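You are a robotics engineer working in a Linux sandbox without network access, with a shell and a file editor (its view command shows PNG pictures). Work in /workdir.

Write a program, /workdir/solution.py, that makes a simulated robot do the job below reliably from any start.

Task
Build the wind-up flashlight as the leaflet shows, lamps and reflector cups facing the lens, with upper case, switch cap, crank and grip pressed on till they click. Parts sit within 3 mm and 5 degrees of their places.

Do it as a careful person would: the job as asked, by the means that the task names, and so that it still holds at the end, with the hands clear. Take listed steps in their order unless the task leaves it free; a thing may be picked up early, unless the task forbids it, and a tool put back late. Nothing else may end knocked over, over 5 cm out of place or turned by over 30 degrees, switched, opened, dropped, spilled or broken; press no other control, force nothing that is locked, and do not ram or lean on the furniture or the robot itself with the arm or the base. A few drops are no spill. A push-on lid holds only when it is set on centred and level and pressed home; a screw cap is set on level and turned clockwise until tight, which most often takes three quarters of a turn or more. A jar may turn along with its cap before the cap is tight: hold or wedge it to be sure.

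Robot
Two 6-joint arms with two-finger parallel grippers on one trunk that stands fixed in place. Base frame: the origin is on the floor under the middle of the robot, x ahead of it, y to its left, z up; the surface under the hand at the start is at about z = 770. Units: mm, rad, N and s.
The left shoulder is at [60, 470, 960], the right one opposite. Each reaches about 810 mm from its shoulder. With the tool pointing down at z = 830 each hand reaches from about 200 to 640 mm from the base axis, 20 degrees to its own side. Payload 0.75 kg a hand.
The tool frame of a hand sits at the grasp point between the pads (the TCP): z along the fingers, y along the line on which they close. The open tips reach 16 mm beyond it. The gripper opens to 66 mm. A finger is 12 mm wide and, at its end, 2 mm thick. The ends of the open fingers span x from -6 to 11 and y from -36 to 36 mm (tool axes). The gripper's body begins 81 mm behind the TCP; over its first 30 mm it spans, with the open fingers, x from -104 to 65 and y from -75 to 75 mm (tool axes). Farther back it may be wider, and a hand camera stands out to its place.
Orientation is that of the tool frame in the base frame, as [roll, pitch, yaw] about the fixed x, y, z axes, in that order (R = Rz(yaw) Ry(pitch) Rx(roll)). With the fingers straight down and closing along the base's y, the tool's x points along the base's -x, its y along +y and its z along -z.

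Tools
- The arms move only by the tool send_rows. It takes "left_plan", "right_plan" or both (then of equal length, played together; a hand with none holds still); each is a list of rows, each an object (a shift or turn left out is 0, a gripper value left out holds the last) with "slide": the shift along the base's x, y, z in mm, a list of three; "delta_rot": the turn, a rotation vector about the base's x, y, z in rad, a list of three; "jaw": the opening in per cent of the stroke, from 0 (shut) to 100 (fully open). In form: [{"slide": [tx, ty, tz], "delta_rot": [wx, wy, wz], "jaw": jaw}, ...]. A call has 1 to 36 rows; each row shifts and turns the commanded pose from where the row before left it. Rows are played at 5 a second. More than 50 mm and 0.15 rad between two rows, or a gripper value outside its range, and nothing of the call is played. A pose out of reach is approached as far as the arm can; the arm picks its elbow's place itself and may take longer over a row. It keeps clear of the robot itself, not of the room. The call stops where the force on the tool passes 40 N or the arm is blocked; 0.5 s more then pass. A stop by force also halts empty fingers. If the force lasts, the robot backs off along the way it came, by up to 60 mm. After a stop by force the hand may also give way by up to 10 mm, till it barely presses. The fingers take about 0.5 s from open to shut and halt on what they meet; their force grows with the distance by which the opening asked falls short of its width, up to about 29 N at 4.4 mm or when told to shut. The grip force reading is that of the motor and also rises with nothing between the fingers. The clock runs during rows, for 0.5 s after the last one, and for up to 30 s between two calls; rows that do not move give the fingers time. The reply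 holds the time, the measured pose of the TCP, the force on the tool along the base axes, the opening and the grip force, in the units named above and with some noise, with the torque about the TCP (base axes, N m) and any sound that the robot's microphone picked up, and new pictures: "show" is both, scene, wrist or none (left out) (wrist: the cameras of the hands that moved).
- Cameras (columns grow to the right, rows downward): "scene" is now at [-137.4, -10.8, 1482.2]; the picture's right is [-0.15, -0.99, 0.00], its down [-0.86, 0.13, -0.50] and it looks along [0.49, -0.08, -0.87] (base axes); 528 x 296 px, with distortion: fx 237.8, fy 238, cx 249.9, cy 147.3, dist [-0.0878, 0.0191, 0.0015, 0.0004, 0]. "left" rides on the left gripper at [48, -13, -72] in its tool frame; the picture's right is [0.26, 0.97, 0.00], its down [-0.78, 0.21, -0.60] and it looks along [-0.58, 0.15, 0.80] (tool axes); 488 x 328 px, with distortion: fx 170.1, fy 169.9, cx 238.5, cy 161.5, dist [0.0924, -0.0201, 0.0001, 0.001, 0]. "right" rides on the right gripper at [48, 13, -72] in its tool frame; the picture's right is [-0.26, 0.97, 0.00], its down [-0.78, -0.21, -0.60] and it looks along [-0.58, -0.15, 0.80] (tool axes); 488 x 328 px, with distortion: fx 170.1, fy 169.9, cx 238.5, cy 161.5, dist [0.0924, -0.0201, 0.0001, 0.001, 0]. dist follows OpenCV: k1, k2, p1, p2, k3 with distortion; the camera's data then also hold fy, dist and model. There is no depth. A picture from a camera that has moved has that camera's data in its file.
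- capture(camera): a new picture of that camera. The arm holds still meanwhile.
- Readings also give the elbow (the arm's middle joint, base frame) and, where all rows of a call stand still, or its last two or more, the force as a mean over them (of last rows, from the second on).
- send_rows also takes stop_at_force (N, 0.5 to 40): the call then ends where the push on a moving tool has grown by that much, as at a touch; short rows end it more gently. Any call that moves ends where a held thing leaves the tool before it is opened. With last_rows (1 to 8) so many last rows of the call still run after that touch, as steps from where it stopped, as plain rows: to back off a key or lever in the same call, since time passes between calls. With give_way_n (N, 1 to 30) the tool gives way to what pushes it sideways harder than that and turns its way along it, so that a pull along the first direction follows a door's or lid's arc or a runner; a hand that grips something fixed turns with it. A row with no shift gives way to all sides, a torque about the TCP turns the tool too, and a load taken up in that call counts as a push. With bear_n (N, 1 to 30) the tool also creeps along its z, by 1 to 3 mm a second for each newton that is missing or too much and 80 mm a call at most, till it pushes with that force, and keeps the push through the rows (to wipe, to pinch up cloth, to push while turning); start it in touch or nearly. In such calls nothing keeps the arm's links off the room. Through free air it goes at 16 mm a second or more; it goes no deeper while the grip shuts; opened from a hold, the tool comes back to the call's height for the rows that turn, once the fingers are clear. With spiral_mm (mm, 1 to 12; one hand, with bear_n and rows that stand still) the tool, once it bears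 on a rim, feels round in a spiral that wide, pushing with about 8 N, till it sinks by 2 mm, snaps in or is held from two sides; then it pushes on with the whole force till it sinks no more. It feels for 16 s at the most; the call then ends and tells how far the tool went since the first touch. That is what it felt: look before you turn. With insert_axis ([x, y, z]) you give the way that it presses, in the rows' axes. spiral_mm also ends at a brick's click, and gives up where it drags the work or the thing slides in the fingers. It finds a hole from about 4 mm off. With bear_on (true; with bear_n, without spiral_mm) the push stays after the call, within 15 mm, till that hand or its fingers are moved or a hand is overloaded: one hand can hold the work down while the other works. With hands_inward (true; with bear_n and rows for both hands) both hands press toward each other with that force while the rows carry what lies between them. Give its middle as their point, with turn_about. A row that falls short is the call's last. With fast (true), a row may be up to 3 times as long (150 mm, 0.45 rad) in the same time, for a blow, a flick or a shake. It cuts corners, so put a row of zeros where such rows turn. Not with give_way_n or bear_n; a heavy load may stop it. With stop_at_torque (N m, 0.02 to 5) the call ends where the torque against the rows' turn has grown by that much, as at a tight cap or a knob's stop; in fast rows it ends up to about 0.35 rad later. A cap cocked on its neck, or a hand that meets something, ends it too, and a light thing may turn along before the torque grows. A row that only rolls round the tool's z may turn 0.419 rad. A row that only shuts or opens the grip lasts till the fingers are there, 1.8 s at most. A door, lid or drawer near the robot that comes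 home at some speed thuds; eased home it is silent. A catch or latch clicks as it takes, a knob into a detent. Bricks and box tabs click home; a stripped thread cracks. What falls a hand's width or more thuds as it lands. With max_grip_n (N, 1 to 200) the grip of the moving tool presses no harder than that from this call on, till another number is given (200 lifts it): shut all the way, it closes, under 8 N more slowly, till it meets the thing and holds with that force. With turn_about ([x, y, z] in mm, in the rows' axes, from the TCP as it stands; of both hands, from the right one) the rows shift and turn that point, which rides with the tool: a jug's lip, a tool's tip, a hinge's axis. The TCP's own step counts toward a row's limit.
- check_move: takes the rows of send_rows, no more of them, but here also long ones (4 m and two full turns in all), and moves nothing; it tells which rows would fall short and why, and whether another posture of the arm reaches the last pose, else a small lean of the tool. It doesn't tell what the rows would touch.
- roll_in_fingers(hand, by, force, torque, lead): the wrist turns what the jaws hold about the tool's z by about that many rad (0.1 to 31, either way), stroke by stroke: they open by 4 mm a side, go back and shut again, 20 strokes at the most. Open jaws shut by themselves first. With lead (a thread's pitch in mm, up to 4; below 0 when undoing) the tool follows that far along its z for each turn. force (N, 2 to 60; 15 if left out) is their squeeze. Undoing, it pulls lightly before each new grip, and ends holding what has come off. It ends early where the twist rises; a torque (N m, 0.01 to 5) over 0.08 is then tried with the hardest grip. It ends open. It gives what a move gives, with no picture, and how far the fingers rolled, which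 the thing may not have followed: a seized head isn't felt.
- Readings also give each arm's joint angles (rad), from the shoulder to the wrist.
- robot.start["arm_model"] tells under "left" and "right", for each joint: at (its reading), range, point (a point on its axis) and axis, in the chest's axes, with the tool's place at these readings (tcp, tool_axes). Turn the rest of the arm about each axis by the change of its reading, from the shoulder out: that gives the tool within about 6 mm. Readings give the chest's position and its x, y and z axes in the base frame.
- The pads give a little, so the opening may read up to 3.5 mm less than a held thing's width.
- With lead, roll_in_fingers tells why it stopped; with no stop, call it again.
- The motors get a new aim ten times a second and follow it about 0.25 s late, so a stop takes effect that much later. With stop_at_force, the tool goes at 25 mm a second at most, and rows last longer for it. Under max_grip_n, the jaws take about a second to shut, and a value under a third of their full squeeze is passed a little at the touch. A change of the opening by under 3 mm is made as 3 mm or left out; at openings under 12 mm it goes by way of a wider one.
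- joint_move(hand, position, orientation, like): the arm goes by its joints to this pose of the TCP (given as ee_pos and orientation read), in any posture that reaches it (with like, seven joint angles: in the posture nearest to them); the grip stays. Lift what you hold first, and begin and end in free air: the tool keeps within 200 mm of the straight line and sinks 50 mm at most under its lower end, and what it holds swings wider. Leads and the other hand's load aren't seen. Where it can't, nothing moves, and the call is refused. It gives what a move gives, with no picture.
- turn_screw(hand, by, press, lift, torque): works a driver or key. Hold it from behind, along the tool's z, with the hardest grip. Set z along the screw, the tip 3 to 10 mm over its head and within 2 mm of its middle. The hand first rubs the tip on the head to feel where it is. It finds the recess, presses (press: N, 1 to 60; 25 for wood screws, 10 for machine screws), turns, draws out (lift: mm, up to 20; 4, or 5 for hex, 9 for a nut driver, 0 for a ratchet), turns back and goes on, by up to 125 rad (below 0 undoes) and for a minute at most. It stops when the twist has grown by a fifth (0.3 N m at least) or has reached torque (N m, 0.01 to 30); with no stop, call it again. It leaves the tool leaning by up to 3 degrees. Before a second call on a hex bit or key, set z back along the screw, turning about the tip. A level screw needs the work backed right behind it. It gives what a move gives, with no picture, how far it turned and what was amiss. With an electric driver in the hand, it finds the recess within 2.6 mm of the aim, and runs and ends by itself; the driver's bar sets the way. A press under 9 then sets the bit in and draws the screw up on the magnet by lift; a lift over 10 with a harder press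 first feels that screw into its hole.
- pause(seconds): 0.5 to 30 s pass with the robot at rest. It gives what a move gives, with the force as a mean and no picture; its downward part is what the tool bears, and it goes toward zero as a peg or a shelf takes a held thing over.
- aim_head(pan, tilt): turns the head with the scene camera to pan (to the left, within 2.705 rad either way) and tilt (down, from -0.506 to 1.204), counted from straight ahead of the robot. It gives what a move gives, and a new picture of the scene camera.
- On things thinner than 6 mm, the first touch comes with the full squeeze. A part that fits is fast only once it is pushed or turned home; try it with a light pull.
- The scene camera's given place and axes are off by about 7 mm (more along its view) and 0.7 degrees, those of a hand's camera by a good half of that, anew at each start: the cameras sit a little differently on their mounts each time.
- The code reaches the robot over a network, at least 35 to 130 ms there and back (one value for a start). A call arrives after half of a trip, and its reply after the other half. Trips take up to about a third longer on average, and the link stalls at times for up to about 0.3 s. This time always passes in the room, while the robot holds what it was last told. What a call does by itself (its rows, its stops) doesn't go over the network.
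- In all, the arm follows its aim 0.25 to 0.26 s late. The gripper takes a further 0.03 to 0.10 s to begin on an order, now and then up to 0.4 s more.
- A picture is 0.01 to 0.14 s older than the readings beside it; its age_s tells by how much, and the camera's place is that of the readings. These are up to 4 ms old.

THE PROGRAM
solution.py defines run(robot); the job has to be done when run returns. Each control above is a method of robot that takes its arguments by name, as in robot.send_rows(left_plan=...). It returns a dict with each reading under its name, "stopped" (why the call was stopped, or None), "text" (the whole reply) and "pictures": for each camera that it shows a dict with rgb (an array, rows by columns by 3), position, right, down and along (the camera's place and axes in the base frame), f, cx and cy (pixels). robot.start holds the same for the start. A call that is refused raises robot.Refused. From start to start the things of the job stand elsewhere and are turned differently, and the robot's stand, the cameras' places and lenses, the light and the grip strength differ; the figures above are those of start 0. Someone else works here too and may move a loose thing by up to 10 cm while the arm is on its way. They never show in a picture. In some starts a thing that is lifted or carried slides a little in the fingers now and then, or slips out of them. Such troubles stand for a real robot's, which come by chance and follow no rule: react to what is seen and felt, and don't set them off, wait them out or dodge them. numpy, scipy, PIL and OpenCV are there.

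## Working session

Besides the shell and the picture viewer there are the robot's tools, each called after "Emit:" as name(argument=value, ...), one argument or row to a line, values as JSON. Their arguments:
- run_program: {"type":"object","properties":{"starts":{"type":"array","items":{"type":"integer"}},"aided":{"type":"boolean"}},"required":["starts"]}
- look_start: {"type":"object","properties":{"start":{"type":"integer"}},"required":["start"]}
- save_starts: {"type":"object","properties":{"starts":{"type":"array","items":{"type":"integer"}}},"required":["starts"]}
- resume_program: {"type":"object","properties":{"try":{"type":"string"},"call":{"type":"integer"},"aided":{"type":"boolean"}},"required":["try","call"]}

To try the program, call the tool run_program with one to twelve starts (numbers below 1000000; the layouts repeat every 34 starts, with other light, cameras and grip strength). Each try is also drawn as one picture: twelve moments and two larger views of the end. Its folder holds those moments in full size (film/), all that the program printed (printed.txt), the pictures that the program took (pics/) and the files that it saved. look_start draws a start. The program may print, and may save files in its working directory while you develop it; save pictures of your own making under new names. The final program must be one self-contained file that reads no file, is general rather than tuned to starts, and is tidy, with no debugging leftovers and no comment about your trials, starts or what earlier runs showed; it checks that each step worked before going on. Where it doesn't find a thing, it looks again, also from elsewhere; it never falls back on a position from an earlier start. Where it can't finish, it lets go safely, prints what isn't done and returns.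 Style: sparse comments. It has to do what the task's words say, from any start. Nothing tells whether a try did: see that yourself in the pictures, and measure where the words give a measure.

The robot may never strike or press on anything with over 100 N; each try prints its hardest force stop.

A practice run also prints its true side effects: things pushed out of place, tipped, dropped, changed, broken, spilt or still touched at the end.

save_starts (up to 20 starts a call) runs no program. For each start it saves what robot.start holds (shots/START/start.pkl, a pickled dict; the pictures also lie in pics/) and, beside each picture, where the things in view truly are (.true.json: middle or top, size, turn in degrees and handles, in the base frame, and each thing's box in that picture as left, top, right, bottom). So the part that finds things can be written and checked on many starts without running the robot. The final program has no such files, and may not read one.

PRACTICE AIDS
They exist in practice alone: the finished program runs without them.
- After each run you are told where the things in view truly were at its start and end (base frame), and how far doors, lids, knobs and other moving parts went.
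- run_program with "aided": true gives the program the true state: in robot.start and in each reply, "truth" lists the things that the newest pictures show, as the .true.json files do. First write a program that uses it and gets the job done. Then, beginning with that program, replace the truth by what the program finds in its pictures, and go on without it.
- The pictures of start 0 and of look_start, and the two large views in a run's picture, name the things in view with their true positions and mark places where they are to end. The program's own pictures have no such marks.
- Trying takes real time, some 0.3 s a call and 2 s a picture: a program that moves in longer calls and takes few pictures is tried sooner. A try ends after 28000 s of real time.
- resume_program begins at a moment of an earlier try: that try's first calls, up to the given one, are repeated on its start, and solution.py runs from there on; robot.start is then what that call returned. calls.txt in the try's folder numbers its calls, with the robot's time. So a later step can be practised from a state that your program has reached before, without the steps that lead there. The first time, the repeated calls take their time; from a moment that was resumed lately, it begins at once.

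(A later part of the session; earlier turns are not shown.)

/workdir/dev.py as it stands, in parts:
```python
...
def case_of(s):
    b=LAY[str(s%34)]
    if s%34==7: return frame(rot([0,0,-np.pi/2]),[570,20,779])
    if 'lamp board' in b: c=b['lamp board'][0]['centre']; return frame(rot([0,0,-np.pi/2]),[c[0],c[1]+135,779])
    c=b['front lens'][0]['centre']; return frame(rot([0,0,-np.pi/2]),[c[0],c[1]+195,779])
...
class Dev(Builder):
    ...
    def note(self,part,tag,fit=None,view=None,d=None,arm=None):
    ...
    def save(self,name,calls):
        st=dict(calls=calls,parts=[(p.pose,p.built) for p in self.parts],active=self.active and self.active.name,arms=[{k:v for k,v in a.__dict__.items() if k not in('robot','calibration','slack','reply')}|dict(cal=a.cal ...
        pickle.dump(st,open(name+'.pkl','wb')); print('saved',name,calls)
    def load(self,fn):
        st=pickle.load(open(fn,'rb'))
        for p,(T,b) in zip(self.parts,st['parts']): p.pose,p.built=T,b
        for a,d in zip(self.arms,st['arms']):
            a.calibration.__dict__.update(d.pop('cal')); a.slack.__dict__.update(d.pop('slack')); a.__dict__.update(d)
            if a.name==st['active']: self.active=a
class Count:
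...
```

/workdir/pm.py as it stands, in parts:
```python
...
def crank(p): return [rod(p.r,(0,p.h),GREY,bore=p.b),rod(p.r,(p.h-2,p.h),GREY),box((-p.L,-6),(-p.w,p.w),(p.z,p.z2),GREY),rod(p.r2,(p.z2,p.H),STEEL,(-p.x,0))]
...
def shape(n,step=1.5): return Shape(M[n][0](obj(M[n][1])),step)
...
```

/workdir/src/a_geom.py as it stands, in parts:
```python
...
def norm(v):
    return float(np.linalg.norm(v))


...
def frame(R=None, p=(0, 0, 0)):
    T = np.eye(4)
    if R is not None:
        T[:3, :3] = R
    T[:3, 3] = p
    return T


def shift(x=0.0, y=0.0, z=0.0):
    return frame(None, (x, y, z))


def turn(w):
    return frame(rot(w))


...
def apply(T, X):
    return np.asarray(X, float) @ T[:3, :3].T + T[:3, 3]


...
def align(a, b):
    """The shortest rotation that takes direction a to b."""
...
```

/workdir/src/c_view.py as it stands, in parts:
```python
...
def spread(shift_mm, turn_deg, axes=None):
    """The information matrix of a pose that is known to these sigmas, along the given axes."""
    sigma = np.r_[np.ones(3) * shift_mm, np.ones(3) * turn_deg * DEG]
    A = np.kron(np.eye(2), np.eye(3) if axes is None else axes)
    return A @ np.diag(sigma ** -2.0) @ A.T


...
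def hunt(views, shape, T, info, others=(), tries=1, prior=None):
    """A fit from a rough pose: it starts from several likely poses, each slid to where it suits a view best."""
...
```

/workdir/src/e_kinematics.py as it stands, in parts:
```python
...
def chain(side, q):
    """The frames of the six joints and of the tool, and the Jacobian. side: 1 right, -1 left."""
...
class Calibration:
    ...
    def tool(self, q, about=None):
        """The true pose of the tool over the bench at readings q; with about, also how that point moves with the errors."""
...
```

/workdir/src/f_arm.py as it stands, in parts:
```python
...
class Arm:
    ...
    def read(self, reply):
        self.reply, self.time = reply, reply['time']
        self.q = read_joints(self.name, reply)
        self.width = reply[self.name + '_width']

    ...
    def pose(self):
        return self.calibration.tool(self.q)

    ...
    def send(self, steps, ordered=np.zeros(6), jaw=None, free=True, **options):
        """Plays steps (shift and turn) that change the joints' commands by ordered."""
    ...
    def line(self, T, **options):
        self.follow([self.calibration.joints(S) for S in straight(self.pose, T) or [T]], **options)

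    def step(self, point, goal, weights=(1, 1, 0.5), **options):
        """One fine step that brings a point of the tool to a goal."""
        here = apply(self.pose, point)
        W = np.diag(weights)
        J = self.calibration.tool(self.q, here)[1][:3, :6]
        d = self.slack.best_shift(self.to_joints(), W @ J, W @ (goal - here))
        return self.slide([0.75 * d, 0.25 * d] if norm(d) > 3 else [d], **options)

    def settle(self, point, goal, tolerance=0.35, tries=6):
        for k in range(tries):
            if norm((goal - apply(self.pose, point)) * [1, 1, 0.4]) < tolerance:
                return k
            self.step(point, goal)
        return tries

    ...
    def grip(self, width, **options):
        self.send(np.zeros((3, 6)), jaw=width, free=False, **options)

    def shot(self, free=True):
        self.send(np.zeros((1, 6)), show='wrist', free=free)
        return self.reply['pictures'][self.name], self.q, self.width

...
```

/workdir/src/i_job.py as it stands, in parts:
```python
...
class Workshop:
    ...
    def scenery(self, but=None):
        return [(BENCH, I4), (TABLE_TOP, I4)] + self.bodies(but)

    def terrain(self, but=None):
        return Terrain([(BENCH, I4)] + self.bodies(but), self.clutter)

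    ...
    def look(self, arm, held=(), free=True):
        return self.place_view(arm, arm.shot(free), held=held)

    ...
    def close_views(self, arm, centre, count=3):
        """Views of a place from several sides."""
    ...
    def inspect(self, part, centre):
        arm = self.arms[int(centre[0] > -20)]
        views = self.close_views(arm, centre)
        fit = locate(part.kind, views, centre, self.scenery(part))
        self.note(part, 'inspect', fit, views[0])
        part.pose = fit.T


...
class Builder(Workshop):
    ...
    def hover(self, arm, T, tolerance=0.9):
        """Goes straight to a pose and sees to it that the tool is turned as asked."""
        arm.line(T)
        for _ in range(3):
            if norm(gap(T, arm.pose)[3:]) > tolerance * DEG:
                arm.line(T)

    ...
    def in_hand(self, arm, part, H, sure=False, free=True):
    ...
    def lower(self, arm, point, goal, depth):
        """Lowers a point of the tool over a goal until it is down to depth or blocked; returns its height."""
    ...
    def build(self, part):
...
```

View /workdir/runs/021_start0/ov0.png

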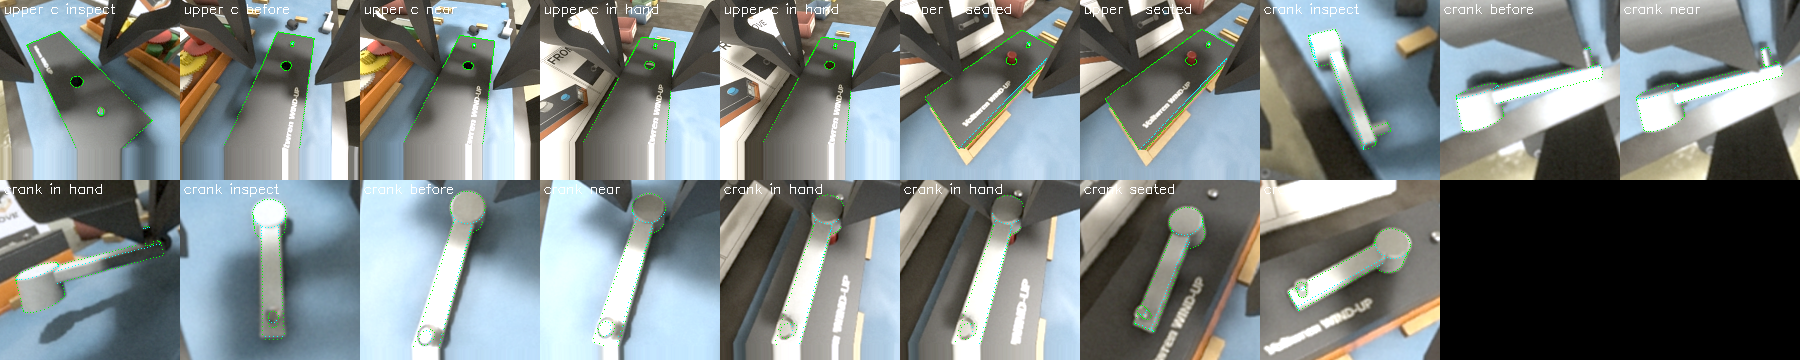

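```bash
cd /workdir; cat > t22.py <<'EOF'
from dev import *
from scipy.optimize import least_squares
L=pickle.load(open('runs/021_start0/log.pkl','rb'))
E=[e for e in L if e['free']]
Js=np.array([chain(1 if e['arm']=='right' else -1,e['q'])[1] for e in E]); lead=np.array([e['lead'] for e in E]); W=np.array([e['w'] for e in E])
print('sd of wrench',W.std(0))
for lam in (1,30,100,200,400,1000,1e4,1e5):
    # weighted: moments scaled by lam mm
    S=np.r_[1,1,1,lam,lam,lam]*1.0
    for damp in (0,10,30,100):
        A=[]
        for J,l in zip(Js,lead):
            Jn=J*np.r_[1,1,1,[lam]*3][:,None]
            P=np.linalg.solve(Jn@Jn.T+damp**2*np.eye(6)+1e-9*np.eye(6),Jn)
            A.append(-(S[:,None]*P)*l)
        A=np.array(A); k,*_=np.linalg.lstsq(A[:,:3].reshape(-1,6),W[:,:3].ravel(),rcond=None)
        print(lam,damp,'K',k/1e3,'resid',(W-A@k).std(0))
EOF
python t22.py; python - <<'EOF'
import pickle,numpy as np
np.set_printoptions(suppress=True,linewidth=200,precision=1)
L=pickle.load(open('/workdir/runs/021_start0/log.pkl','rb'))
for e in L[8:50]: print(int(e['free']),e['lead']*1e3,e['w'],e['steps'].sum(0)[:3],len(e['steps']))
EOF
```

```text
sd of wrench [  4.2    4.96   1.75 105.73  86.79  42.15]
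1 0 K [ 18.69  64.03  64.36 251.65  10.29  16.15] resid [  1.69   1.99   1.01 907.12 903.16 231.71]
1 10 K [   65.36    75.1    353.4    156.25   163.49 -1903.56] resid [  1.99   2.38   1.36 103.16  84.39  57.19]
1 30 K [    66.05     75.63    358.4     160.04    164.3  -17253.44] resid [  1.99   2.39   1.35 107.13  87.09  59.03]
1 100 K [     72.        83.32     394.93     176.78     172.12 -245112.75] resid [  2.01   2.44   1.26 108.4   87.68  67.3 ]
30 0 K [ 18.69  64.03  64.36 251.65  10.29  16.15] resid [  1.69   1.99   1.01 907.12 903.16 231.71]
30 10 K [ 33.39  79.79  94.3  109.33  53.3   -0.98] resid [  1.68   1.99   1.02 770.77 726.34 226.24]
30 30 K [ 55.02  86.72 235.75  71.31 152.03 -64.31] resid [  1.84   2.21   1.21 375.02 354.65 164.75]
30 100 K [  70.61   85.18  380.09  156.6   173.07 -322.06] resid [ 1.99  2.42  1.25 84.7  77.03 69.27]
100 0 K [ 18.69  64.03  64.36 251.65  10.29  16.15] resid [  1.69   1.99   1.01 907.12 903.16 231.71]
100 10 K [ 20.56  66.58  67.98 241.69  13.7   15.13] resid [  1.68   1.99   1.   888.52 883.61 231.23]
100 30 K [ 33.08  80.18  94.18 128.01  46.81  -0.82] resid [  1.68   2.     1.01 777.43 740.4  227.83]
100 100 K [ 62.42  95.62 279.5   91.13 156.8  -80.02] resid [  1.88   2.3    1.2  333.36 322.76 175.78]
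200 0 K [ 18.69  64.03  64.36 251.65  10.29  16.15] resid [  1.69   1.99   1.01 907.12 903.16 231.71]
200 10 K [ 19.33  65.05  65.8  248.63  11.29  15.61] resid [  1.69   1.99   1.01 901.04 897.22 231.8 ]
200 30 K [ 24.46  72.09  76.84 217.5   20.31  10.25] resid [  1.67   1.98   0.99 854.67 846.3  231.55]
200 100 K [ 54.29 100.75 186.46  56.69  99.6  -51.83] resid [  1.78   2.18   1.16 584.97 552.66 230.28]
400 0 K [ 18.69  64.03  64.36 251.65  10.29  16.15] resid [  1.69   1.99   1.01 907.12 903.16 231.71]
400 10 K [ 19.02  64.64  65.25 250.12  10.71  15.71] resid [  1.69   1.99   1.01 904.19 900.49 231.93]
400 30 K [ 21.72  69.21  72.2  236.53  14.34  11.96] resid [  1.67   1.98   0.99 881.11 877.99 233.24]
400 100 K [ 46.69  98.31 145.58  98.86  55.52 -31.88] resid [  1.73   2.11   1.08 690.79 667.83 244.01]
1000 0 K [ 18.69  64.03  64.36 251.65  10.29  16.15] resid [  1.69   1.99   1.01 907.12 903.16 231.71]
1000 10 K [ 18.93  64.53  65.09 250.52  10.56  15.74] resid [  1.69   1.99   1.01 905.08 901.4  231.96]
1000 30 K [ 20.92  68.32  70.85 240.88  12.79  12.34] resid [  1.68   1.98   0.99 888.83 886.58 233.71]
1000 100 K [ 41.77  95.97 132.79 132.68  39.89 -24.77] resid [  1.71   2.08   1.04 734.78 723.5  248.02]
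10000.0 0 K [ 18.69  64.03  64.36 251.65  10.29  16.15] resid [  1.69   1.99   1.01 907.12 903.16 231.71]
10000.0 10 K [ 18.92  64.51  65.06 250.6   10.53  15.74] resid [  1.69   1.99   1.01 905.25 901.57 231.97]
10000.0 30 K [ 20.77  68.15  70.6  241.64  12.5   12.4 ] resid [  1.68   1.98   1.   890.29 888.18 233.79]
10000.0 100 K [ 40.57  95.38 130.3  139.19  36.9  -23.45] resid [  1.7    2.08   1.03 744.63 735.75 248.95]
100000.0 0 K [ 18.69  64.03  64.36 251.65  10.29  16.15] resid [  1.69   1.99   1.01 907.12 903.16 231.71]
100000.0 10 K [ 18.92  64.51  65.06 250.6   10.53  15.74] resid [  1.69   1.99   1.01 905.25 901.57 231.97]
100000.0 30 K [ 20.77  68.15  70.6  241.65  12.5   12.41] resid [  1.68   1.98   1.   890.31 888.19 233.79]
100000.0 100 K [ 40.56  95.37 130.27 139.26  36.87 -23.44] resid [  1.7    2.08   1.03 744.73 735.88 248.96]
1 [ 0.8  4.3 -2.5 -0.8 -1.3 -0.8] [ -3.7   5.3   0.9  10.  -30.  -20. ] [0. 0. 0.] 1
1 [-2.7 12.9  8.4  2.6 -4.1 -2.6] [  0.4  -1.    2.2 110.  110.    0. ] [ -0.2   5.3 -22.9] 3
1 [-2.6 12.4  8.1  2.5 -3.9 -2.5] [  0.4  -1.4   1.9 130.  110.  -20. ] [0. 0. 0.] 1
1 [-2.8 12.9  6.5  2.2 -4.  -2.7] [  0.1  -0.7   2.1 180.   80.  -10. ] [ 1.6  0.7 -1.4] 1
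1 [-2.8 12.9  2.6  1.9 -4.1 -2.7] [ -0.8   0.4   1.6 170.   90.    0. ] [ 0.9 -0.4 -1.9] 1
1 [ 2.7 10.2  8.3  2.3 -4.1  2.3] [  2.   -2.8   1.  160.   60.  -40. ] [-3.4 -0.3 -1.4] 2
1 [ 2.7 12.7  8.   2.3 -4.1  2.2] [  0.1  -0.3   2.2 140.   10.  -30. ] [-0.2 -0.3 -2. ] 1
1 [-2.7 11.   3.5  1.4  2.  -2.6] [  -0.8    0.6    0.8 -110.  -100.   -20. ] [2.9 1.1 1.7] 2
0 [-2.5 11.4  2.6  1.6  3.2 -1.7] [  1.2  -2.3   3.4  20.  -10.   20. ] [0. 0. 0.] 3
1 [ -2.   12.2 -10.1   0.7   4.7   0.4] [  -3.6    4.8    0.6 -200.  -100.     0. ] [ 2.1 -3.2  5.1] 2
1 [ -0.3   1.1 -10.1  -0.4   4.7   2.6] [  -2.4    3.3   -1.5 -150.   -30.     0. ] [ 1.  -2.8 10.6] 2
1 [  1.8 -10.9 -10.   -1.3   4.6   2.6] [  -0.7    1.    -3.6 -170.   -90.    30. ] [ 0.1 -2.1 10.6] 2
1 [ -2.7  13.2 -10.    2.5   4.7  -2.6] [ -6.4   6.   -0.7  80.  140.   20. ] [109.9   2.9  32.6] 8
1 [-2.6 12.8 -9.7  2.4  4.5 -2.5] [ -5.6   5.8   0.8  70.  130.  -20. ] [0. 0. 0.] 1
1 [ 2.7 13.4  9.7 -2.4 -4.3  2.6] [  0.9  -0.2   1.5  80.  120.  -50. ] [ -6.    2.2 -20.7] 3
1 [ 2.6 12.9  9.4 -2.3 -4.2  2.5] [ -0.1   0.1   0.8 100.  150.    0. ] [0. 0. 0.] 1
1 [ 0.6 13.4  9.4 -2.1 -4.3  0.3] [  1.6  -0.8   3.1  70.  180.  -30. ] [ 0.9  0.6 -2. ] 1
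1 [-2.6 13.1  4.3 -2.2  0.9 -2.4] [  1.2  -1.3   0.9  60.  130.   10. ] [2.  1.3 1.3] 1
1 [ 2.5 13.8 -9.8 -2.   4.9  2.1] [  -6.2    7.6   -1.  -160.   -80.    30. ] [ 0.9 -5.3  4.2] 2
1 [-1.  11.1 -9.7 -2.   4.9 -1. ] [  -6.4    6.6    0.  -170.   -90.    20. ] [1.4 1.4 1.8] 1
1 [-2.2  7.7 -9.4 -2.   4.9 -1.9] [  -6.1    6.7   -1.8 -130.  -100.    20. ] [0.5 0.8 1.7] 1
1 [-1.7  5.6 -9.1 -1.8  4.8 -1.4] [  -5.9    6.3   -0.5 -130.   -50.    10. ] [-0.2 -0.   1. ] 1
1 [-1.6 -3.6  9.8 -1.5 -4.8 -1.9] [  3.4  -4.1   1.2  70.  160.   10. ] [-2.   1.9 -2.1] 2
1 [ 2.2 -3.4  8.8 -1.2 -4.5  1.9] [  4.7  -4.6   0.6  80.  110.   10. ] [-1.7 -1.7  0.1] 1
0 [ 2.   1.9  9.5 -0.8 -6.2  2.1] [  3.5  -4.2   0.9 100.  130.  -10. ] [-0.7 -0.3 -5.1] 2
0 [-2.8  4.5  8.8 -1.  -4.7 -3.2] [  2.5  -2.    1.5 100.  140.  -20. ] [ 1.6  2.1 -3.5] 2
0 [-1.6 12.5  0.2 -1.2 -5.5  0. ] [ -3.6   1.9   0.4  90.  160.   40. ] [ 1.3 -1.2 -4.6] 2
0 [ 2.1  6.4 11.4 -0.5 -7.7  2.9] [  2.3  -2.1   1.3  70.  130.    0. ] [-2.8  0.  -1.4] 2
0 [ 2.7 13.2  0.3 -0.6 -5.6  3.6] [ -3.3   2.2   0.9  50.   60.  -30. ] [ 0.9 -1.6 -3. ] 2
0 [ 2.3  6.3 13.6 -0.4 -9.6  2.5] [  2.6  -1.7   1.8 120.  120.  -20. ] [-1.2  1.6 -1.2] 1
0 [ 2.1  8.5  6.5 -0.3 -4.8  1.6] [  2.4  -2.6   1.9 130.  200.  -20. ] [-0.   0.3 -1.7] 1
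0 [ 2.  17.7  4.8  0.2 -9.1  1.1] [ -0.5   1.    6.4 370.  320.  -20. ] [ 0.4 -0.5 -4.6] 2
0 [ 1.1 16.8 -7.7 -0.  -0.5  0.4] [ -5.9   6.6   3.8 -50.   40.  -10. ] [ 2.  -1.7  3.9] 2
0 [ 1.  16.5 -6.9 -0.2 -1.4  0.4] [ -6.5   6.7   2.2 -30.   80.   20. ] [0. 0. 0.] 1
0 [-0.3 17.8 14.3  5.2 -3.4  0.3] [ -4.1   4.1  15.7 -40.  -80.  -40. ] [ -6.3   6.3 -17.3] 5
0 [ -0.4  -4.    9.3  -0.3 -12.5  -1.9] [  -2.5    2.7    2.2 -240.  -180.    10. ] [ 5.2 -4.2 19.1] 5
0 [ -0.4  -3.6   8.6   3.5 -11.6  -4.9] [-0.5  0.9  1.5 10.  60.   0. ] [0. 0. 0.] 3
0 [ 0.  -0.9  1.2 -0.  -3.2  0.2] [  -3.5    2.9    1.1 -140.  -110.    10. ] [0.1 0.5 0.5] 2
1 [ 0.7 -0.5 -9.8  0.   4.8  0.1] [  -6.1    6.4    0.1 -140.   -90.    20. ] [ 0.7 -1.4  5.4] 2
1 [-0.1 -3.4 -9.9 -0.2  4.8  0.2] [  -5.1    5.1   -1.4 -120.  -140.    20. ] [0.5 0.3 4. ] 2
1 [-0.6 -7.4 -9.9 -0.4  4.8  0.7] [  -3.4    4.3   -1.8 -160.   -70.    10. ] [ 1.  -0.6  8.3] 2
1 [ -0.8 -11.4  -9.9  -0.5   4.8   1.4] [  -2.4    2.6   -2.2 -140.  -120.    10. ] [ 0.4 -0.2  8.7] 2
```

```bash
cd /workdir
cat > solution.py <<'EOF'
import sys; sys.path.insert(0,'/workdir')
from dev import *
import traceback
def tr(arm,names=('winding crank','switch cap','crank grip','drive gear','middle gear','small gear')):
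    for t in arm.reply.get('truth',[]):
        c=apply(inv(case_of(0)),t['centre'])
        if t['name'] in names and norm(c)<100: print('      T',t['name'],c,'yaw',t['yaw']+90,'tilt',t['tilt'],np.array(t['foot_top_z'])-779)
def load(arm,point,force,rows=3):
    J=arm.calibration.tool(arm.q,apply(arm.pose,point))[1][:3,:6]
    more=force-arm.reply[arm.name+'_contact_force'][2]
    now=arm.slack.lead.mean(1); lead=now-J[2]*more/arm.STIFFNESS
    arm.aim(arm.q+np.r_[np.linspace(now,lead,rows+1),[lead]*2],free=False)
class X(Dev):
    def check(s,arm,part):
        views=s.close_views(arm,part.centre,3); tr(arm)
        fit=hunt(views,part.kind.shape,part.pose,spread([1,1,3],3),s.scenery(part),4)
        s.note(part,'seated',fit,views[0],gap(fit.T,part.seat)); return fit.T
    def insert(s,arm,part,H,T,width):
        kind=part.kind; tip=apply(inv(T),part.seat[:3,3])
        s.go(arm,shift(z=kind.entry+18)@T@inv(H),None,s.terrain(),apply(H,kind.shape.points[::5]))
        H=s.in_hand(arm,part,H); s.hover(arm,shift(z=kind.entry+8)@T@inv(H),0.6); H=s.in_hand(arm,part,H,True)
        point,goal=apply(H,tip),part.seat[:3,3]
        goal=goal+(part.seat[:3,2]*6)*[1,1,0]
        arm.settle(point,goal+EZ*(kind.entry+3.2),0.3,8)
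        h=s.lower(arm,point,goal,-6); s.note(part,'stalled',None,None,apply(arm.pose,point)-goal,arm)
        arm.shot(False); tr(arm)
        if h>kind.entry-2:
            arm.send(np.zeros((2,6)),free=False,bear_n=4,spiral_mm=3,insert_axis=[0,0,-1])
            s.note(part,'spiral',None,None,apply(arm.pose,point)-goal,arm); print(arm.reply['stopped'])
            arm.shot(False); tr(arm)
        for f in 6,10,14,18,22,26,30:
            load(arm,point,f); s.note(part,'push %d'%f,None,None,apply(arm.pose,point)-goal,arm); snap='snap' in arm.reply['text']
            arm.shot(False); tr(arm)
            if snap or 'snap' in arm.reply['text']: break
        for _ in range(2): load(arm,point,1); s.note(part,'relaxed',None,None,apply(arm.pose,point)-goal,arm)
        arm.shot(False); tr(arm)
        arm.grip(min(width+6,66)); st=apply(arm.pose,PAD)
        for z in 3,7,12,18: arm.step(PAD,st+EZ*z)
        part.pose=T; part.pose=s.check(arm,part)
def run(robot):
    robot=Count(robot,717); ws=X(robot); ws.load('/workdir/runs/021_start0/s11.pkl')
    ws.parts[11].pose=shift(275,-154,0)
    try:
      for k in 11,12:
        p=ws.parts[k]
        if k==12: p.seat=ws.parts[10].pose@shift(-52.5,0,13.7)
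        ws.inspect(p,p.centre); ws.build(p); ws.save('s%d'%(k+1),robot.n)
      ws.check(ws.active,ws.parts[10])
    except Exception: traceback.print_exc(file=sys.stdout)
EOF
```

```text
(no output)
```

Emit:
resume_program(
  try="021_start0",
  call=717,
  aided=true,
)

```text
start 0: the program ran to its end; ended at 1461 s after 150 calls; force stops 0; side effects: none; picture: runs/022_start0/film.png
truly, at the start (base frame, mm): dynamo middle [303.0, 185.0, 791.0], turned 111.0 degrees; storage cell middle [359.0, 199.0, 789.0], turned 135.0 degrees; storage cell middle [383.0, 251.0, 789.0], turned -106.0 degrees; small gear middle [444.0, 388.0, 779.0], turned -43.0 degrees; middle gear middle [345.0, 366.0, 781.0], turned 5.0 degrees; drive gear middle [274.0, 279.0, 792.0], turned -115.0 degrees; lamp board middle [420.0, -65.0, 794.0], turned -90.0 degrees; triple reflector middle [496.0, -178.0, 776.0], turned 14.0 degrees; front lens middle [420.0, -125.0, 794.0], turned -90.0 degrees; upper case middle [310.0, 70.0, 792.0], turned -90.0 degrees; switch cap middle [267.0, -205.0, 783.0], turned -155.0 degrees; winding crank middle [259.0, -77.0, 786.0], turned 79.0 degrees; crank grip middle [323.0, -48.0, 786.0], turned 54.0 degrees; dead battery middle [298.0, 480.0, 798.0], turned 147.0 degrees; new white battery middle [262.0, 480.0, 798.0], turned 147.0 degrees; flashlight leaflet middle [602.0, 180.0, 903.0], turned -91.0 degrees
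truly, at the end (base frame, mm): upper case middle [419.0, 69.0, 812.0], turned -90.0 degrees; winding crank middle [416.0, 78.0, 830.0], turned -83.0 degrees; crank grip middle [436.0, 125.0, 826.0], turned -66.0 degrees; lower case middle [419.0, 69.0, 796.0], turned -90.0 degrees; assembly board middle [360.0, 70.0, 779.0], turned -90.0 degrees; dead battery middle [298.0, 480.0, 798.0], turned 147.0 degrees; new white battery middle [262.0, 480.0, 798.0], turned 147.0 degrees; flashlight leaflet middle [602.0, 180.0, 903.0], turned -91.0 degrees; dead battery middle [298.0, 525.0, 798.0], turned 147.0 degrees; new white battery middle [262.0, 525.0, 798.0], turned 147.0 degrees; battery stand middle [280.0, 525.0, 781.0], turned -90.0 degrees; dead battery middle [298.0, 570.0, 798.0], turned 147.0 degrees; new white battery middle [262.0, 570.0, 798.0], turned 147.0 degrees; flat battery box middle [558.0, -135.0, 791.0], turned -81.0 degrees; battery tester middle [680.0, -180.0, 787.0], turned -90.0 degrees; test battery box middle [542.0, -280.0, 791.0], turned -95.0 degrees

   push 18 -0.4,-2.6,4.5 w13.9 F-2,4,20 
      T small gear [-31.  -1.  26.] yaw 19.0 tilt 0 [17. 35.]
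      T middle gear [-6. -1. 29.] yaw -34.0 tilt 14 [17. 41.]
      T drive gear [18. -1. 39.] yaw -31.0 tilt 11 [22. 57.]
      T winding crank [-9. -5. 49.] yaw 7.0 tilt 11 [32. 67.]
      T crank grip [-40.  -6.  64.] yaw 42.0 tilt 9 [54. 75.]
   push 22 -0.1,-3.6,4.4 w13.9 F0,6,24 
      T small gear [-31.  -1.  26.] yaw 19.0 tilt 0 [17. 35.]
      T middle gear [-6. -1. 29.] yaw -34.0 tilt 14 [17. 41.]
      T drive gear [18. -1. 39.] yaw -30.0 tilt 11 [22. 57.]
      T winding crank [-9. -6. 49.] yaw 8.0 tilt 11 [31. 67.]
      T crank grip [-39.  -8.  64.] yaw 43.0 tilt 10 [54. 75.]
   push 26 0.3,-4.9,4.2 w14.1 F1,7,28 
      T small gear [-31.  -1.  26.] yaw 19.0 tilt 0 [17. 35.]
      T middle gear [-6. -1. 29.] yaw -34.0 tilt 14 [17. 41.]
      T drive gear [18. -2. 39.] yaw -29.0 tilt 11 [22. 57.]
      T winding crank [-9. -6. 49.] yaw 9.0 tilt 12 [31. 67.]
      T crank grip [-39.  -9.  64.] yaw 43.0 tilt 11 [53. 75.]
   push 30 0.7,-5.9,3.6 w14.1 F1,7,30 
      T small gear [-31.  -1.  26.] yaw 19.0 tilt 0 [17. 35.]
      T middle gear [-6. -1. 29.] yaw -34.0 tilt 14 [17. 41.]
      T drive gear [18. -2. 39.] yaw -28.0 tilt 11 [22. 57.]
      T winding crank [-8. -7. 49.] yaw 9.0 tilt 12 [31. 67.]
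      T crank grip [-39. -10.  64.] yaw 43.0 tilt 12 [53. 75.]
   relaxed -9.9,5.8,20.0 w14.1 F1,3,-1 
   relaxed -7.0,6.5,15.2 w14.1 F4,5,0 
      T small gear [-31.   0.  26.] yaw 19.0 tilt 0 [17. 35.]
      T middle gear [-6. -1. 29.] yaw -34.0 tilt 7 [20. 39.]
      T drive gear [18. -1. 40.] yaw -32.0 tilt 7 [24. 56.]
      T winding crank [-8. -3. 51.] yaw 5.0 tilt 7 [36. 67.]
      T crank grip [-46.   4.  75.] yaw 38.0 tilt 5 [65. 85.]
      T small gear [-31.   0.  26.] yaw 19.0 tilt 0 [17. 35.]
      T middle gear [-6. -1. 29.] yaw -34.0 tilt 7 [20. 38.]
      T drive gear [18. -1. 40.] yaw -31.0 tilt 7 [24. 56.]
      T winding crank [-8. -4. 51.] yaw 7.0 tilt 7 [36. 67.]
      T crank grip [-55.  16.  47.] yaw 24.0 tilt 90 [39. 56.]
   seated 0.08 -0.0,0.0,-0.4,-22.9,-4.2,178.5
saved s13 860
      T small gear [-31.   0.  26.] yaw 19.0 tilt 0 [17. 35.]
      T middle gear [-6. -1. 29.] yaw -34.0 tilt 7 [20. 38.]
      T drive gear [18. -1. 40.] yaw -31.0 tilt 7 [24. 56.]
      T winding crank [-8. -4. 51.] yaw 7.0 tilt 7 [36. 67.]
      T crank grip [-55.  16.  47.] yaw 24.0 tilt 90 [39. 56.]
   seated 0.38 -0.9,-0.3,3.2,1.7,-5.9,7.2
```

```bash
cd /workdir; head -120 runs/022_start0/printed.txt | grep -v "small gear" | cut -c1-250 | head -95
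```

```text
   inspect 0.06
switch cap right cost 1.8 w 14 lean 15/8 True
   before 0.02 -0.0,-0.0,0.0,0.0,0.0,-0.0
   near 0.03 -0.0,-0.0,0.0,0.0,-0.0,0.0
   grasp miss -0.9,-1.6,-0.7,1.3,-0.5,0.2
   shut w0.0 F0,1,-1 
   in hand 0.06 0.0,-0.0,0.0,0.0,0.0,0.0
   in hand 0.00 -0.8,-0.2,-0.3,0.1,-0.4,-0.1
   lower -0.4,0.2,5.6 -0.5,0.2,5.6
   stalled -0.5,0.2,5.6 w0.0 F3,5,6 
      T middle gear [-8.  0. 29.] yaw -34.0 tilt 7 [20. 38.]
      T drive gear [17.  0. 40.] yaw -35.0 tilt 7 [24. 55.]
      T winding crank [-9. -1. 51.] yaw 3.0 tilt 7 [36. 67.]
   spiral -5.4,-3.5,0.0 w0.0 F1,3,6 the right tool went since the first touch: [-3.9, 4.7, -5.4] | stopped in row 2 (right hand): it sank and bears again, or is held from two sides; the commanded pose is now t
stopped in row 2 (right hand): it sank and bears again, or is held from two sides; the commanded pose is now the measured one
      T middle gear [-8.  0. 29.] yaw -34.0 tilt 7 [20. 38.]
      T drive gear [16.  0. 40.] yaw -35.0 tilt 7 [24. 56.]
      T winding crank [-10.  -1.  51.] yaw 3.0 tilt 7 [36. 67.]
   push 6 -5.5,-3.6,0.3 w0.0 F2,3,3 
      T middle gear [-8.  0. 29.] yaw -34.0 tilt 7 [20. 38.]
      T drive gear [16.  0. 40.] yaw -35.0 tilt 7 [24. 56.]
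      T winding crank [-10.  -1.  51.] yaw 3.0 tilt 7 [36. 67.]
   push 10 -5.4,-3.9,-0.2 w0.0 F4,5,9 
      T middle gear [-8.  0. 29.] yaw -34.0 tilt 7 [20. 38.]
      T drive gear [16.  0. 39.] yaw -35.0 tilt 7 [24. 55.]
      T winding crank [-10.  -1.  51.] yaw 3.0 tilt 7 [36. 67.]
   push 14 -4.9,-3.9,-0.2 w0.0 F3,5,13 
      T middle gear [-8.  0. 29.] yaw -34.0 tilt 7 [20. 38.]
      T drive gear [17.  0. 39.] yaw -35.0 tilt 7 [24. 55.]
      T winding crank [-9. -2. 51.] yaw 3.0 tilt 7 [36. 67.]
   push 18 -4.3,-4.7,-0.5 w0.0 F2,2,17 
      T middle gear [-7. -1. 29.] yaw -34.0 tilt 7 [20. 38.]
      T drive gear [18. -1. 39.] yaw -35.0 tilt 7 [23. 55.]
      T winding crank [-9. -2. 51.] yaw 3.0 tilt 7 [36. 67.]
   push 22 -4.0,-5.1,-0.6 w0.0 F5,6,21 
      T middle gear [-7. -1. 29.] yaw -34.0 tilt 7 [20. 38.]
      T drive gear [18. -1. 39.] yaw -34.0 tilt 7 [23. 55.]
      T winding crank [-8. -3. 51.] yaw 3.0 tilt 7 [36. 67.]
   push 26 -4.0,-5.0,-0.7 w0.0 F8,10,27 
      T middle gear [-7. -1. 29.] yaw -34.0 tilt 7 [20. 38.]
      T drive gear [18. -1. 39.] yaw -34.0 tilt 7 [23. 55.]
      T winding crank [-8. -3. 51.] yaw 3.0 tilt 7 [36. 66.]
   push 30 -4.0,-5.1,-0.9 w0.0 F9,13,29 
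      T middle gear [-7. -1. 29.] yaw -34.0 tilt 7 [20. 38.]
      T drive gear [18. -1. 39.] yaw -34.0 tilt 7 [23. 55.]
      T winding crank [-8. -3. 51.] yaw 3.0 tilt 7 [36. 66.]
   relaxed -5.2,-3.8,3.7 w0.0 F-1,-1,1 
   relaxed -6.5,-3.2,5.7 w0.0 F-2,-2,1 
      T middle gear [-7. -1. 29.] yaw -34.0 tilt 7 [20. 38.]
      T drive gear [18. -1. 40.] yaw -34.0 tilt 7 [24. 56.]
      T winding crank [-8. -3. 51.] yaw 3.0 tilt 7 [36. 67.]
      T middle gear [-7. -1. 29.] yaw -34.0 tilt 4 [21. 37.]
      T drive gear [18. -1. 40.] yaw -34.0 tilt 7 [24. 56.]
      T winding crank [-8. -3. 51.] yaw 3.0 tilt 7 [36. 67.]
   seated 0.02 0.0,-0.0,0.0,0.0,0.1,-50.0
saved s12 788
   inspect 0.34
grip right cost 3.2 w 14.6 lean 38/45 True
   before 0.30 0.2,-0.2,0.0,-0.0,0.0,-0.0
   near 0.09 0.0,-0.0,0.0,-0.0,0.0,-0.0
   grasp miss -1.0,-0.0,0.3,1.1,-0.5,0.1
   shut w14.1 F-4,-6,11 
   in hand 0.20 -0.2,0.0,-0.1,0.0,0.1,0.0
   in hand 0.24 -0.0,0.0,-0.0,-0.0,0.0,0.0
   lower 0.1,0.3,12.2 0.5,0.3,9.8 0.2,-1.1,6.4 -0.8,-0.8,5.8 -0.8,-0.6,5.7 -0.8,-0.5,5.7
   stalled -0.8,-0.5,5.7 w13.9 F-5,-4,3 
      T middle gear [-6. -1. 29.] yaw -34.0 tilt 10 [19. 40.]
      T drive gear [17. -1. 40.] yaw -34.0 tilt 11 [23. 58.]
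      T winding crank [-9. -4. 50.] yaw 4.0 tilt 11 [32. 68.]
      T crank grip [-40.  -3.  65.] yaw 40.0 tilt 6 [55. 76.]
   push 6 -0.7,-0.5,4.9 w13.9 F-3,-2,8 
      T middle gear [-6. -1. 29.] yaw -34.0 tilt 12 [18. 40.]
      T drive gear [17. -1. 40.] yaw -33.0 tilt 11 [22. 57.]
      T winding crank [-9. -4. 50.] yaw 5.0 tilt 11 [32. 67.]
      T crank grip [-40.  -4.  65.] yaw 41.0 tilt 7 [54. 75.]
   push 10 -0.8,-0.8,4.7 w13.9 F0,3,11 
      T middle gear [-6. -1. 29.] yaw -34.0 tilt 14 [17. 41.]
      T drive gear [18. -1. 40.] yaw -32.0 tilt 11 [22. 57.]
      T winding crank [-9. -4. 50.] yaw 6.0 tilt 11 [32. 67.]
      T crank grip [-40.  -4.  65.] yaw 41.0 tilt 7 [54. 75.]
   push 14 -0.5,-1.5,4.8 w13.9 F-2,1,16 
      T middle gear [-6. -1. 29.] yaw -34.0 tilt 14 [17. 41.]
      T drive gear [18. -1. 40.] yaw -31.0 tilt 11 [22. 57.]
      T winding crank [-9. -5. 49.] yaw 6.0 tilt 11 [32. 67.]
      T crank grip [-40.  -5.  65.] yaw 41.0 tilt 8 [54. 75.]
   push 18 -0.4,-2.6,4.5 w13.9 F-2,4,20 
      T middle gear [-6. -1. 29.] yaw -34.0 tilt 14 [17. 41.]
      T drive gear [18. -1. 39.] yaw -31.0 tilt 11 [22. 57.]
      T winding crank [-9. -5. 49.] yaw 7.0 tilt 11 [32. 67.]
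      T crank grip [-40.  -6.  64.] yaw 42.0 tilt 9 [54. 75.]
   push 22 -0.1,-3.6,4.4 w13.9 F0,6,24 
      T middle gear [-6. -1. 29.] yaw -34.0 tilt 14 [17. 41.]
      T drive gear [18. -1. 39.] yaw -30.0 tilt 11 [22. 57.]
      T winding crank [-9. -6. 49.] yaw 8.0 tilt 11 [31. 67.]
      T crank grip [-39.  -8.  64.] yaw 43.0 tilt 10 [54. 75.]
```

View /workdir/runs/022_start0/ov0.png

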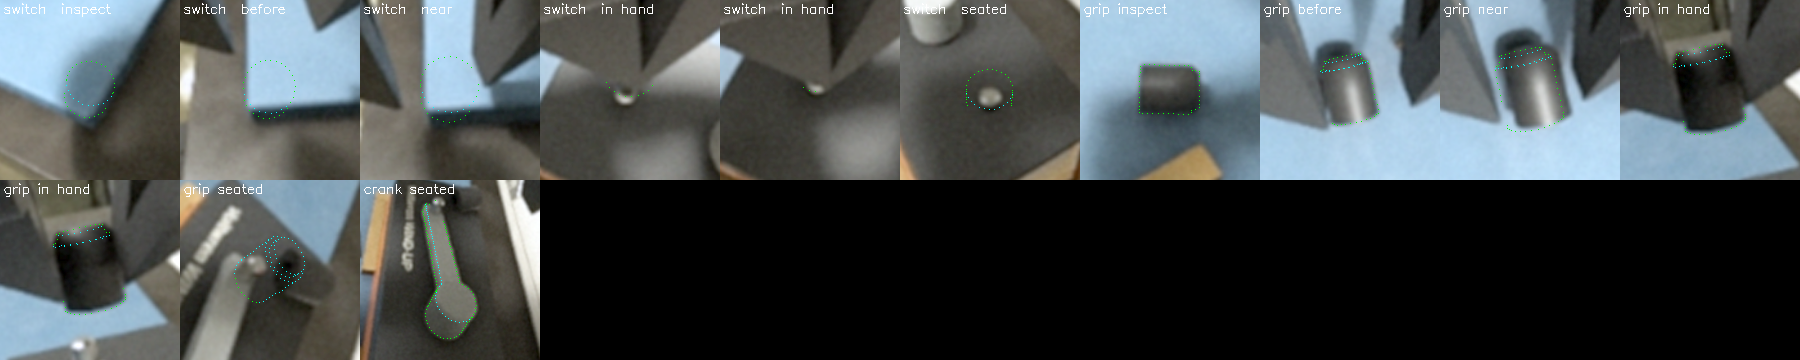

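```bash
cd /workdir; python - <<'EOF'
s=open('solution.py').read()
a=s.index('    def insert'); 
s=s[:a]+'''    def insert(s,arm,part,H,T,width):
        kind=part.kind; tip=apply(inv(T),part.seat[:3,3]); crank=s.parts[10]
        s.go(arm,shift(z=kind.entry+18)@T@inv(H),None,s.terrain(),apply(H,kind.shape.points[::5]))
        H=s.in_hand(arm,part,H); s.hover(arm,shift(z=kind.entry+8)@T@inv(H),0.6); H=s.in_hand(arm,part,H,True)
        v=s.look(arm,[(kind.shape,H)]); f=hunt([v],CRANK.shape,crank.pose,spread(.5,[1,1,2]),s.scenery(crank)); s.note(crank,'crank',f,v,gap(f.T,crank.pose)); tr(arm)
        point,goal=apply(H,tip),apply(f.T,[-52.5,0,22])
        arm.settle(point,goal+EZ*2.2,0.3,8)
        for z in -1,-3,-5,-7,-9,-11,-13:
            arm.step(point,goal+EZ*z+EX*min(0,z+4)*.2,free=False); s.note(part,'down',None,None,apply(arm.pose,point)-goal,arm)
        arm.shot(False); tr(arm)
        lead=arm.slack.lead.mean(1)
        for f in 6,10,14,18,22,26,30:
            load(arm,point,f); s.note(part,'push %d'%f,None,None,apply(arm.pose,point)-goal,arm); snap='snap' in arm.reply['text']
            arm.shot(False); tr(arm,('winding crank','crank grip'))
            if snap or 'snap' in arm.reply['text']: break
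        for _ in range(5):
            F=arm.reply[arm.name+'_contact_force'][2]
            if F<5: break
            load(arm,point,F*.5); s.note(part,'relaxed',None,None,apply(arm.pose,point)-goal,arm)
        s.save('snapped',s.robot.n)
        arm.shot(False); tr(arm)
        level=np.array([18.6-52.5,0,43.3+13.7]); st=apply(arm.pose,point); T0=arm.pose
        T1=frame(align(T0[:3,:3]@H[:3,:3]@inv(T)[:3,:3]@part.seat[:3,2],EZ)@T0[:3,:3]); T1[:3,3]=level-T1[:3,:3]@point
        arm.line(T1,free=False); arm.settle(point,level,.5); s.note(part,'level',None,None,apply(arm.pose,point)-level,arm); arm.shot(False); tr(arm)
        for z in -1,-2,-3:
            arm.step(point,level+[z*.6,0,z],free=False)
        s.note(part,'lowered',None,None,apply(arm.pose,point)-level,arm); arm.shot(False); tr(arm)
        arm.grip(min(width+6,66)); arm.shot(False); tr(arm); st=apply(arm.pose,PAD)
        for z in 3,7,12,18: arm.step(PAD,st+EZ*z)
        part.pose=T; s.robot.pause(seconds=10); arm.shot(); tr(arm)
def run(robot):
    robot=Count(robot,717); ws=X(robot); ws.load('/workdir/runs/021_start0/s11.pkl')
    try:
        p=ws.parts[12]; p.seat=ws.parts[10].pose@shift(-52.5,0,13.7)
        ws.inspect(p,p.centre); ws.build(p); ws.save('s13',robot.n)
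        ws.check(ws.active,ws.parts[10])
    except Exception: traceback.print_exc(file=sys.stdout)
'''
s=s.replace(",'middle gear','small gear')",",'middle gear')")
open('solution.py','w').write(s)
EOF
```

```text
(no output)
```

Emit:
resume_program(
  try="021_start0",
  call=717,
  aided=true,
)

```text
start 0: the program ran to its end; ended at 1331 s after 76 calls; force stops 0; side effects: none; picture: runs/023_start0/film.png
truly, at the start (base frame, mm): dynamo middle [303.0, 185.0, 791.0], turned 111.0 degrees; storage cell middle [359.0, 199.0, 789.0], turned 135.0 degrees; storage cell middle [383.0, 251.0, 789.0], turned -106.0 degrees; small gear middle [444.0, 388.0, 779.0], turned -43.0 degrees; middle gear middle [345.0, 366.0, 781.0], turned 5.0 degrees; drive gear middle [274.0, 279.0, 792.0], turned -115.0 degrees; lamp board middle [420.0, -65.0, 794.0], turned -90.0 degrees; triple reflector middle [496.0, -178.0, 776.0], turned 14.0 degrees; front lens middle [420.0, -125.0, 794.0], turned -90.0 degrees; upper case middle [310.0, 70.0, 792.0], turned -90.0 degrees; switch cap middle [267.0, -205.0, 783.0], turned -155.0 degrees; winding crank middle [259.0, -77.0, 786.0], turned 79.0 degrees; crank grip middle [323.0, -48.0, 786.0], turned 54.0 degrees; dead battery middle [298.0, 480.0, 798.0], turned 147.0 degrees; new white battery middle [262.0, 480.0, 798.0], turned 147.0 degrees; flashlight leaflet middle [602.0, 180.0, 903.0], turned -91.0 degrees
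truly, at the end (base frame, mm): upper case middle [420.0, 69.0, 812.0], turned -90.0 degrees; winding crank middle [422.0, 79.0, 830.0], turned -95.0 degrees; crank grip middle [424.0, 107.0, 838.0], turned -87.0 degrees; lower case middle [420.0, 69.0, 796.0], turned -90.0 degrees; assembly board middle [360.0, 70.0, 779.0], turned -90.0 degrees; dead battery middle [298.0, 480.0, 798.0], turned 147.0 degrees; new white battery middle [262.0, 480.0, 798.0], turned 147.0 degrees; flashlight leaflet middle [602.0, 180.0, 903.0], turned -91.0 degrees; dead battery middle [298.0, 525.0, 798.0], turned 147.0 degrees; new white battery middle [262.0, 525.0, 798.0], turned 147.0 degrees; battery stand middle [280.0, 525.0, 781.0], turned -90.0 degrees; dead battery middle [298.0, 570.0, 798.0], turned 147.0 degrees; new white battery middle [262.0, 570.0, 798.0], turned 147.0 degrees; flat battery box middle [558.0, -135.0, 791.0], turned -81.0 degrees; battery tester middle [680.0, -180.0, 787.0], turned -90.0 degrees; test battery box middle [542.0, -280.0, 791.0], turned -95.0 degrees
   inspect 0.33
grip right cost 3.3 w 14.6 lean 38/45 True
   before 0.29 -0.0,-0.2,0.0,-0.0,0.0,-0.0
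   near 0.22 -0.2,0.0,-0.0,0.0,-0.0,-0.0
   grasp miss -1.1,-0.3,0.7,1.6,0.1,1.7
   shut w14.1 F-1,-5,18 
   in hand 0.23 0.3,-0.0,0.1,0.0,-0.3,-0.0
   in hand 0.26 0.0,-0.0,0.0,-0.0,-0.0,-0.0
   crank 0.36 0.1,0.4,0.1,-0.4,0.4,0.6
      T winding crank [-9. -1. 51.] yaw 3.0 tilt 7 [36. 67.]
      T crank grip [-37.  -3.  77.] yaw 5.0 tilt 8 [66. 87.]
   down -0.3,-0.5,-0.8 w14.1 F3,3,0 
   down 0.1,-0.5,-2.8 w14.1 F2,2,2 
   down 0.2,0.0,-4.7 w14.1 F-1,-2,2 
   down -0.2,0.4,-6.0 w14.1 F1,1,1 
   down -0.7,-0.2,-8.2 w14.1 F1,0,2 
   down -0.8,-0.9,-9.2 w14.1 F-5,-7,2 
   down -1.5,-0.5,-10.2 w14.1 F-5,-7,2 
      T drive gear [16.  0. 40.] yaw -34.0 tilt 11 [23. 58.]
      T winding crank [-11.  -2.  50.] yaw 3.0 tilt 11 [33. 68.]
      T crank grip [-40.  -4.  58.] yaw 5.0 tilt 8 [47. 68.]
   push 6 -0.9,-0.7,-12.0 w14.1 F-4,-5,7 heard: snap
      T winding crank [-10.  -2.  50.] yaw 3.0 tilt 11 [32. 67.]
      T crank grip [-39.  -4.  56.] yaw 5.0 tilt 10 [45. 67.]
   relaxed -1.6,0.7,-10.9 w14.1 F-1,-2,3 
saved snapped 766
      T drive gear [16.  0. 40.] yaw -36.0 tilt 10 [23. 57.]
      T winding crank [-11.  -1.  50.] yaw 2.0 tilt 10 [33. 67.]
      T crank grip [-40.  -2.  57.] yaw 5.0 tilt 9 [46. 67.]
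   level -0.1,0.1,0.4 w14.1 F-6,-4,2 
      T drive gear [19.  0. 40.] yaw -37.0 tilt 1 [27. 53.]
      T winding crank [-5.  0. 55.] yaw 0.0 tilt 1 [43. 66.]
      T crank grip [-33.   0.  66.] yaw 5.0 tilt 1 [57. 76.]
   lowered -0.5,2.5,-0.7 w14.1 F-1,-1,5 
      T drive gear [19.  0. 39.] yaw -40.0 tilt 2 [26. 53.]
      T winding crank [-6.  1. 54.] yaw -3.0 tilt 2 [42. 66.]
      T crank grip [-33.   2.  65.] yaw 4.0 tilt 2 [56. 74.]
      T drive gear [18.  0. 40.] yaw -40.0 tilt 7 [24. 56.]
      T winding crank [-9.  1. 51.] yaw -2.0 tilt 8 [36. 67.]
      T crank grip [-37.   2.  59.] yaw 5.0 tilt 8 [49. 70.]
      T winding crank [-9.  2. 51.] yaw -5.0 tilt 7 [36. 67.]
      T crank grip [-37.   4.  59.] yaw 3.0 tilt 7 [49. 70.]
saved s13 786
      T winding crank [-9.  2. 51.] yaw -5.0 tilt 7 [36. 67.]
      T crank grip [-37.   4.  59.] yaw 3.0 tilt 7 [49. 70.]
   seated 0.38 -1.1,0.6,3.4,1.1,-6.7,-4.1
```

```bash
cd /workdir
cat > solution.py <<'EOF'
import sys; sys.path.insert(0,'/workdir')
from dev import *
import traceback
def tr(arm,tag):
    arm.shot(False); s=''
    for t in arm.reply.get('truth',[]):
        c=apply(inv(case_of(0)),t['centre'])
        if t['name'] in ('winding crank','crank grip','drive gear','middle gear'): s+=' %s %s y%d t%d'%(t['name'][:7],c.astype(int),t['yaw']+90,t['tilt'])
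    print(tag,s,arm.width)
def run(robot):
    robot=Count(robot,766); s=Dev(robot); s.load('/workdir/runs/023_start0/snapped.pkl'); arm=s.active
    def crank(deg): return shift(18.6,0,26.3)@turn(EY*-deg*DEG)@shift(0,0,17)
    try:
        H=inv(arm.pose)@shift(0,-1,0)@crank(10)
        point=apply(H,[-52.5,0,22])
        for end in 4,5,3.5,6:
            arm.line(crank(1)@inv(H),free=False); arm.settle(point,apply(crank(1),[-52.5,0,22]),.5); tr(arm,'level')
            for a in np.linspace(2,end,4): arm.step(point,apply(crank(a),[-52.5,0,22]),(1,1,1),free=False)
            tr(arm,'at %.1f'%end)
            arm.grip(17.5); tr(arm,'open'); robot.pause(seconds=20); tr(arm,'later')
            arm.grip(0); tr(arm,'shut')
            t=[t for t in arm.reply['truth'] if t['name']=='winding crank'][0]
            H=inv(arm.pose)@turn(EZ*0)@shift(18.6,0,0)@turn(EZ*(t['yaw']+90)*DEG)@shift(-18.6,0,0)@crank(t['tilt']); point=apply(H,[-52.5,0,22])
    except Exception: traceback.print_exc(file=sys.stdout)
EOF
```

```text
(no output)
```

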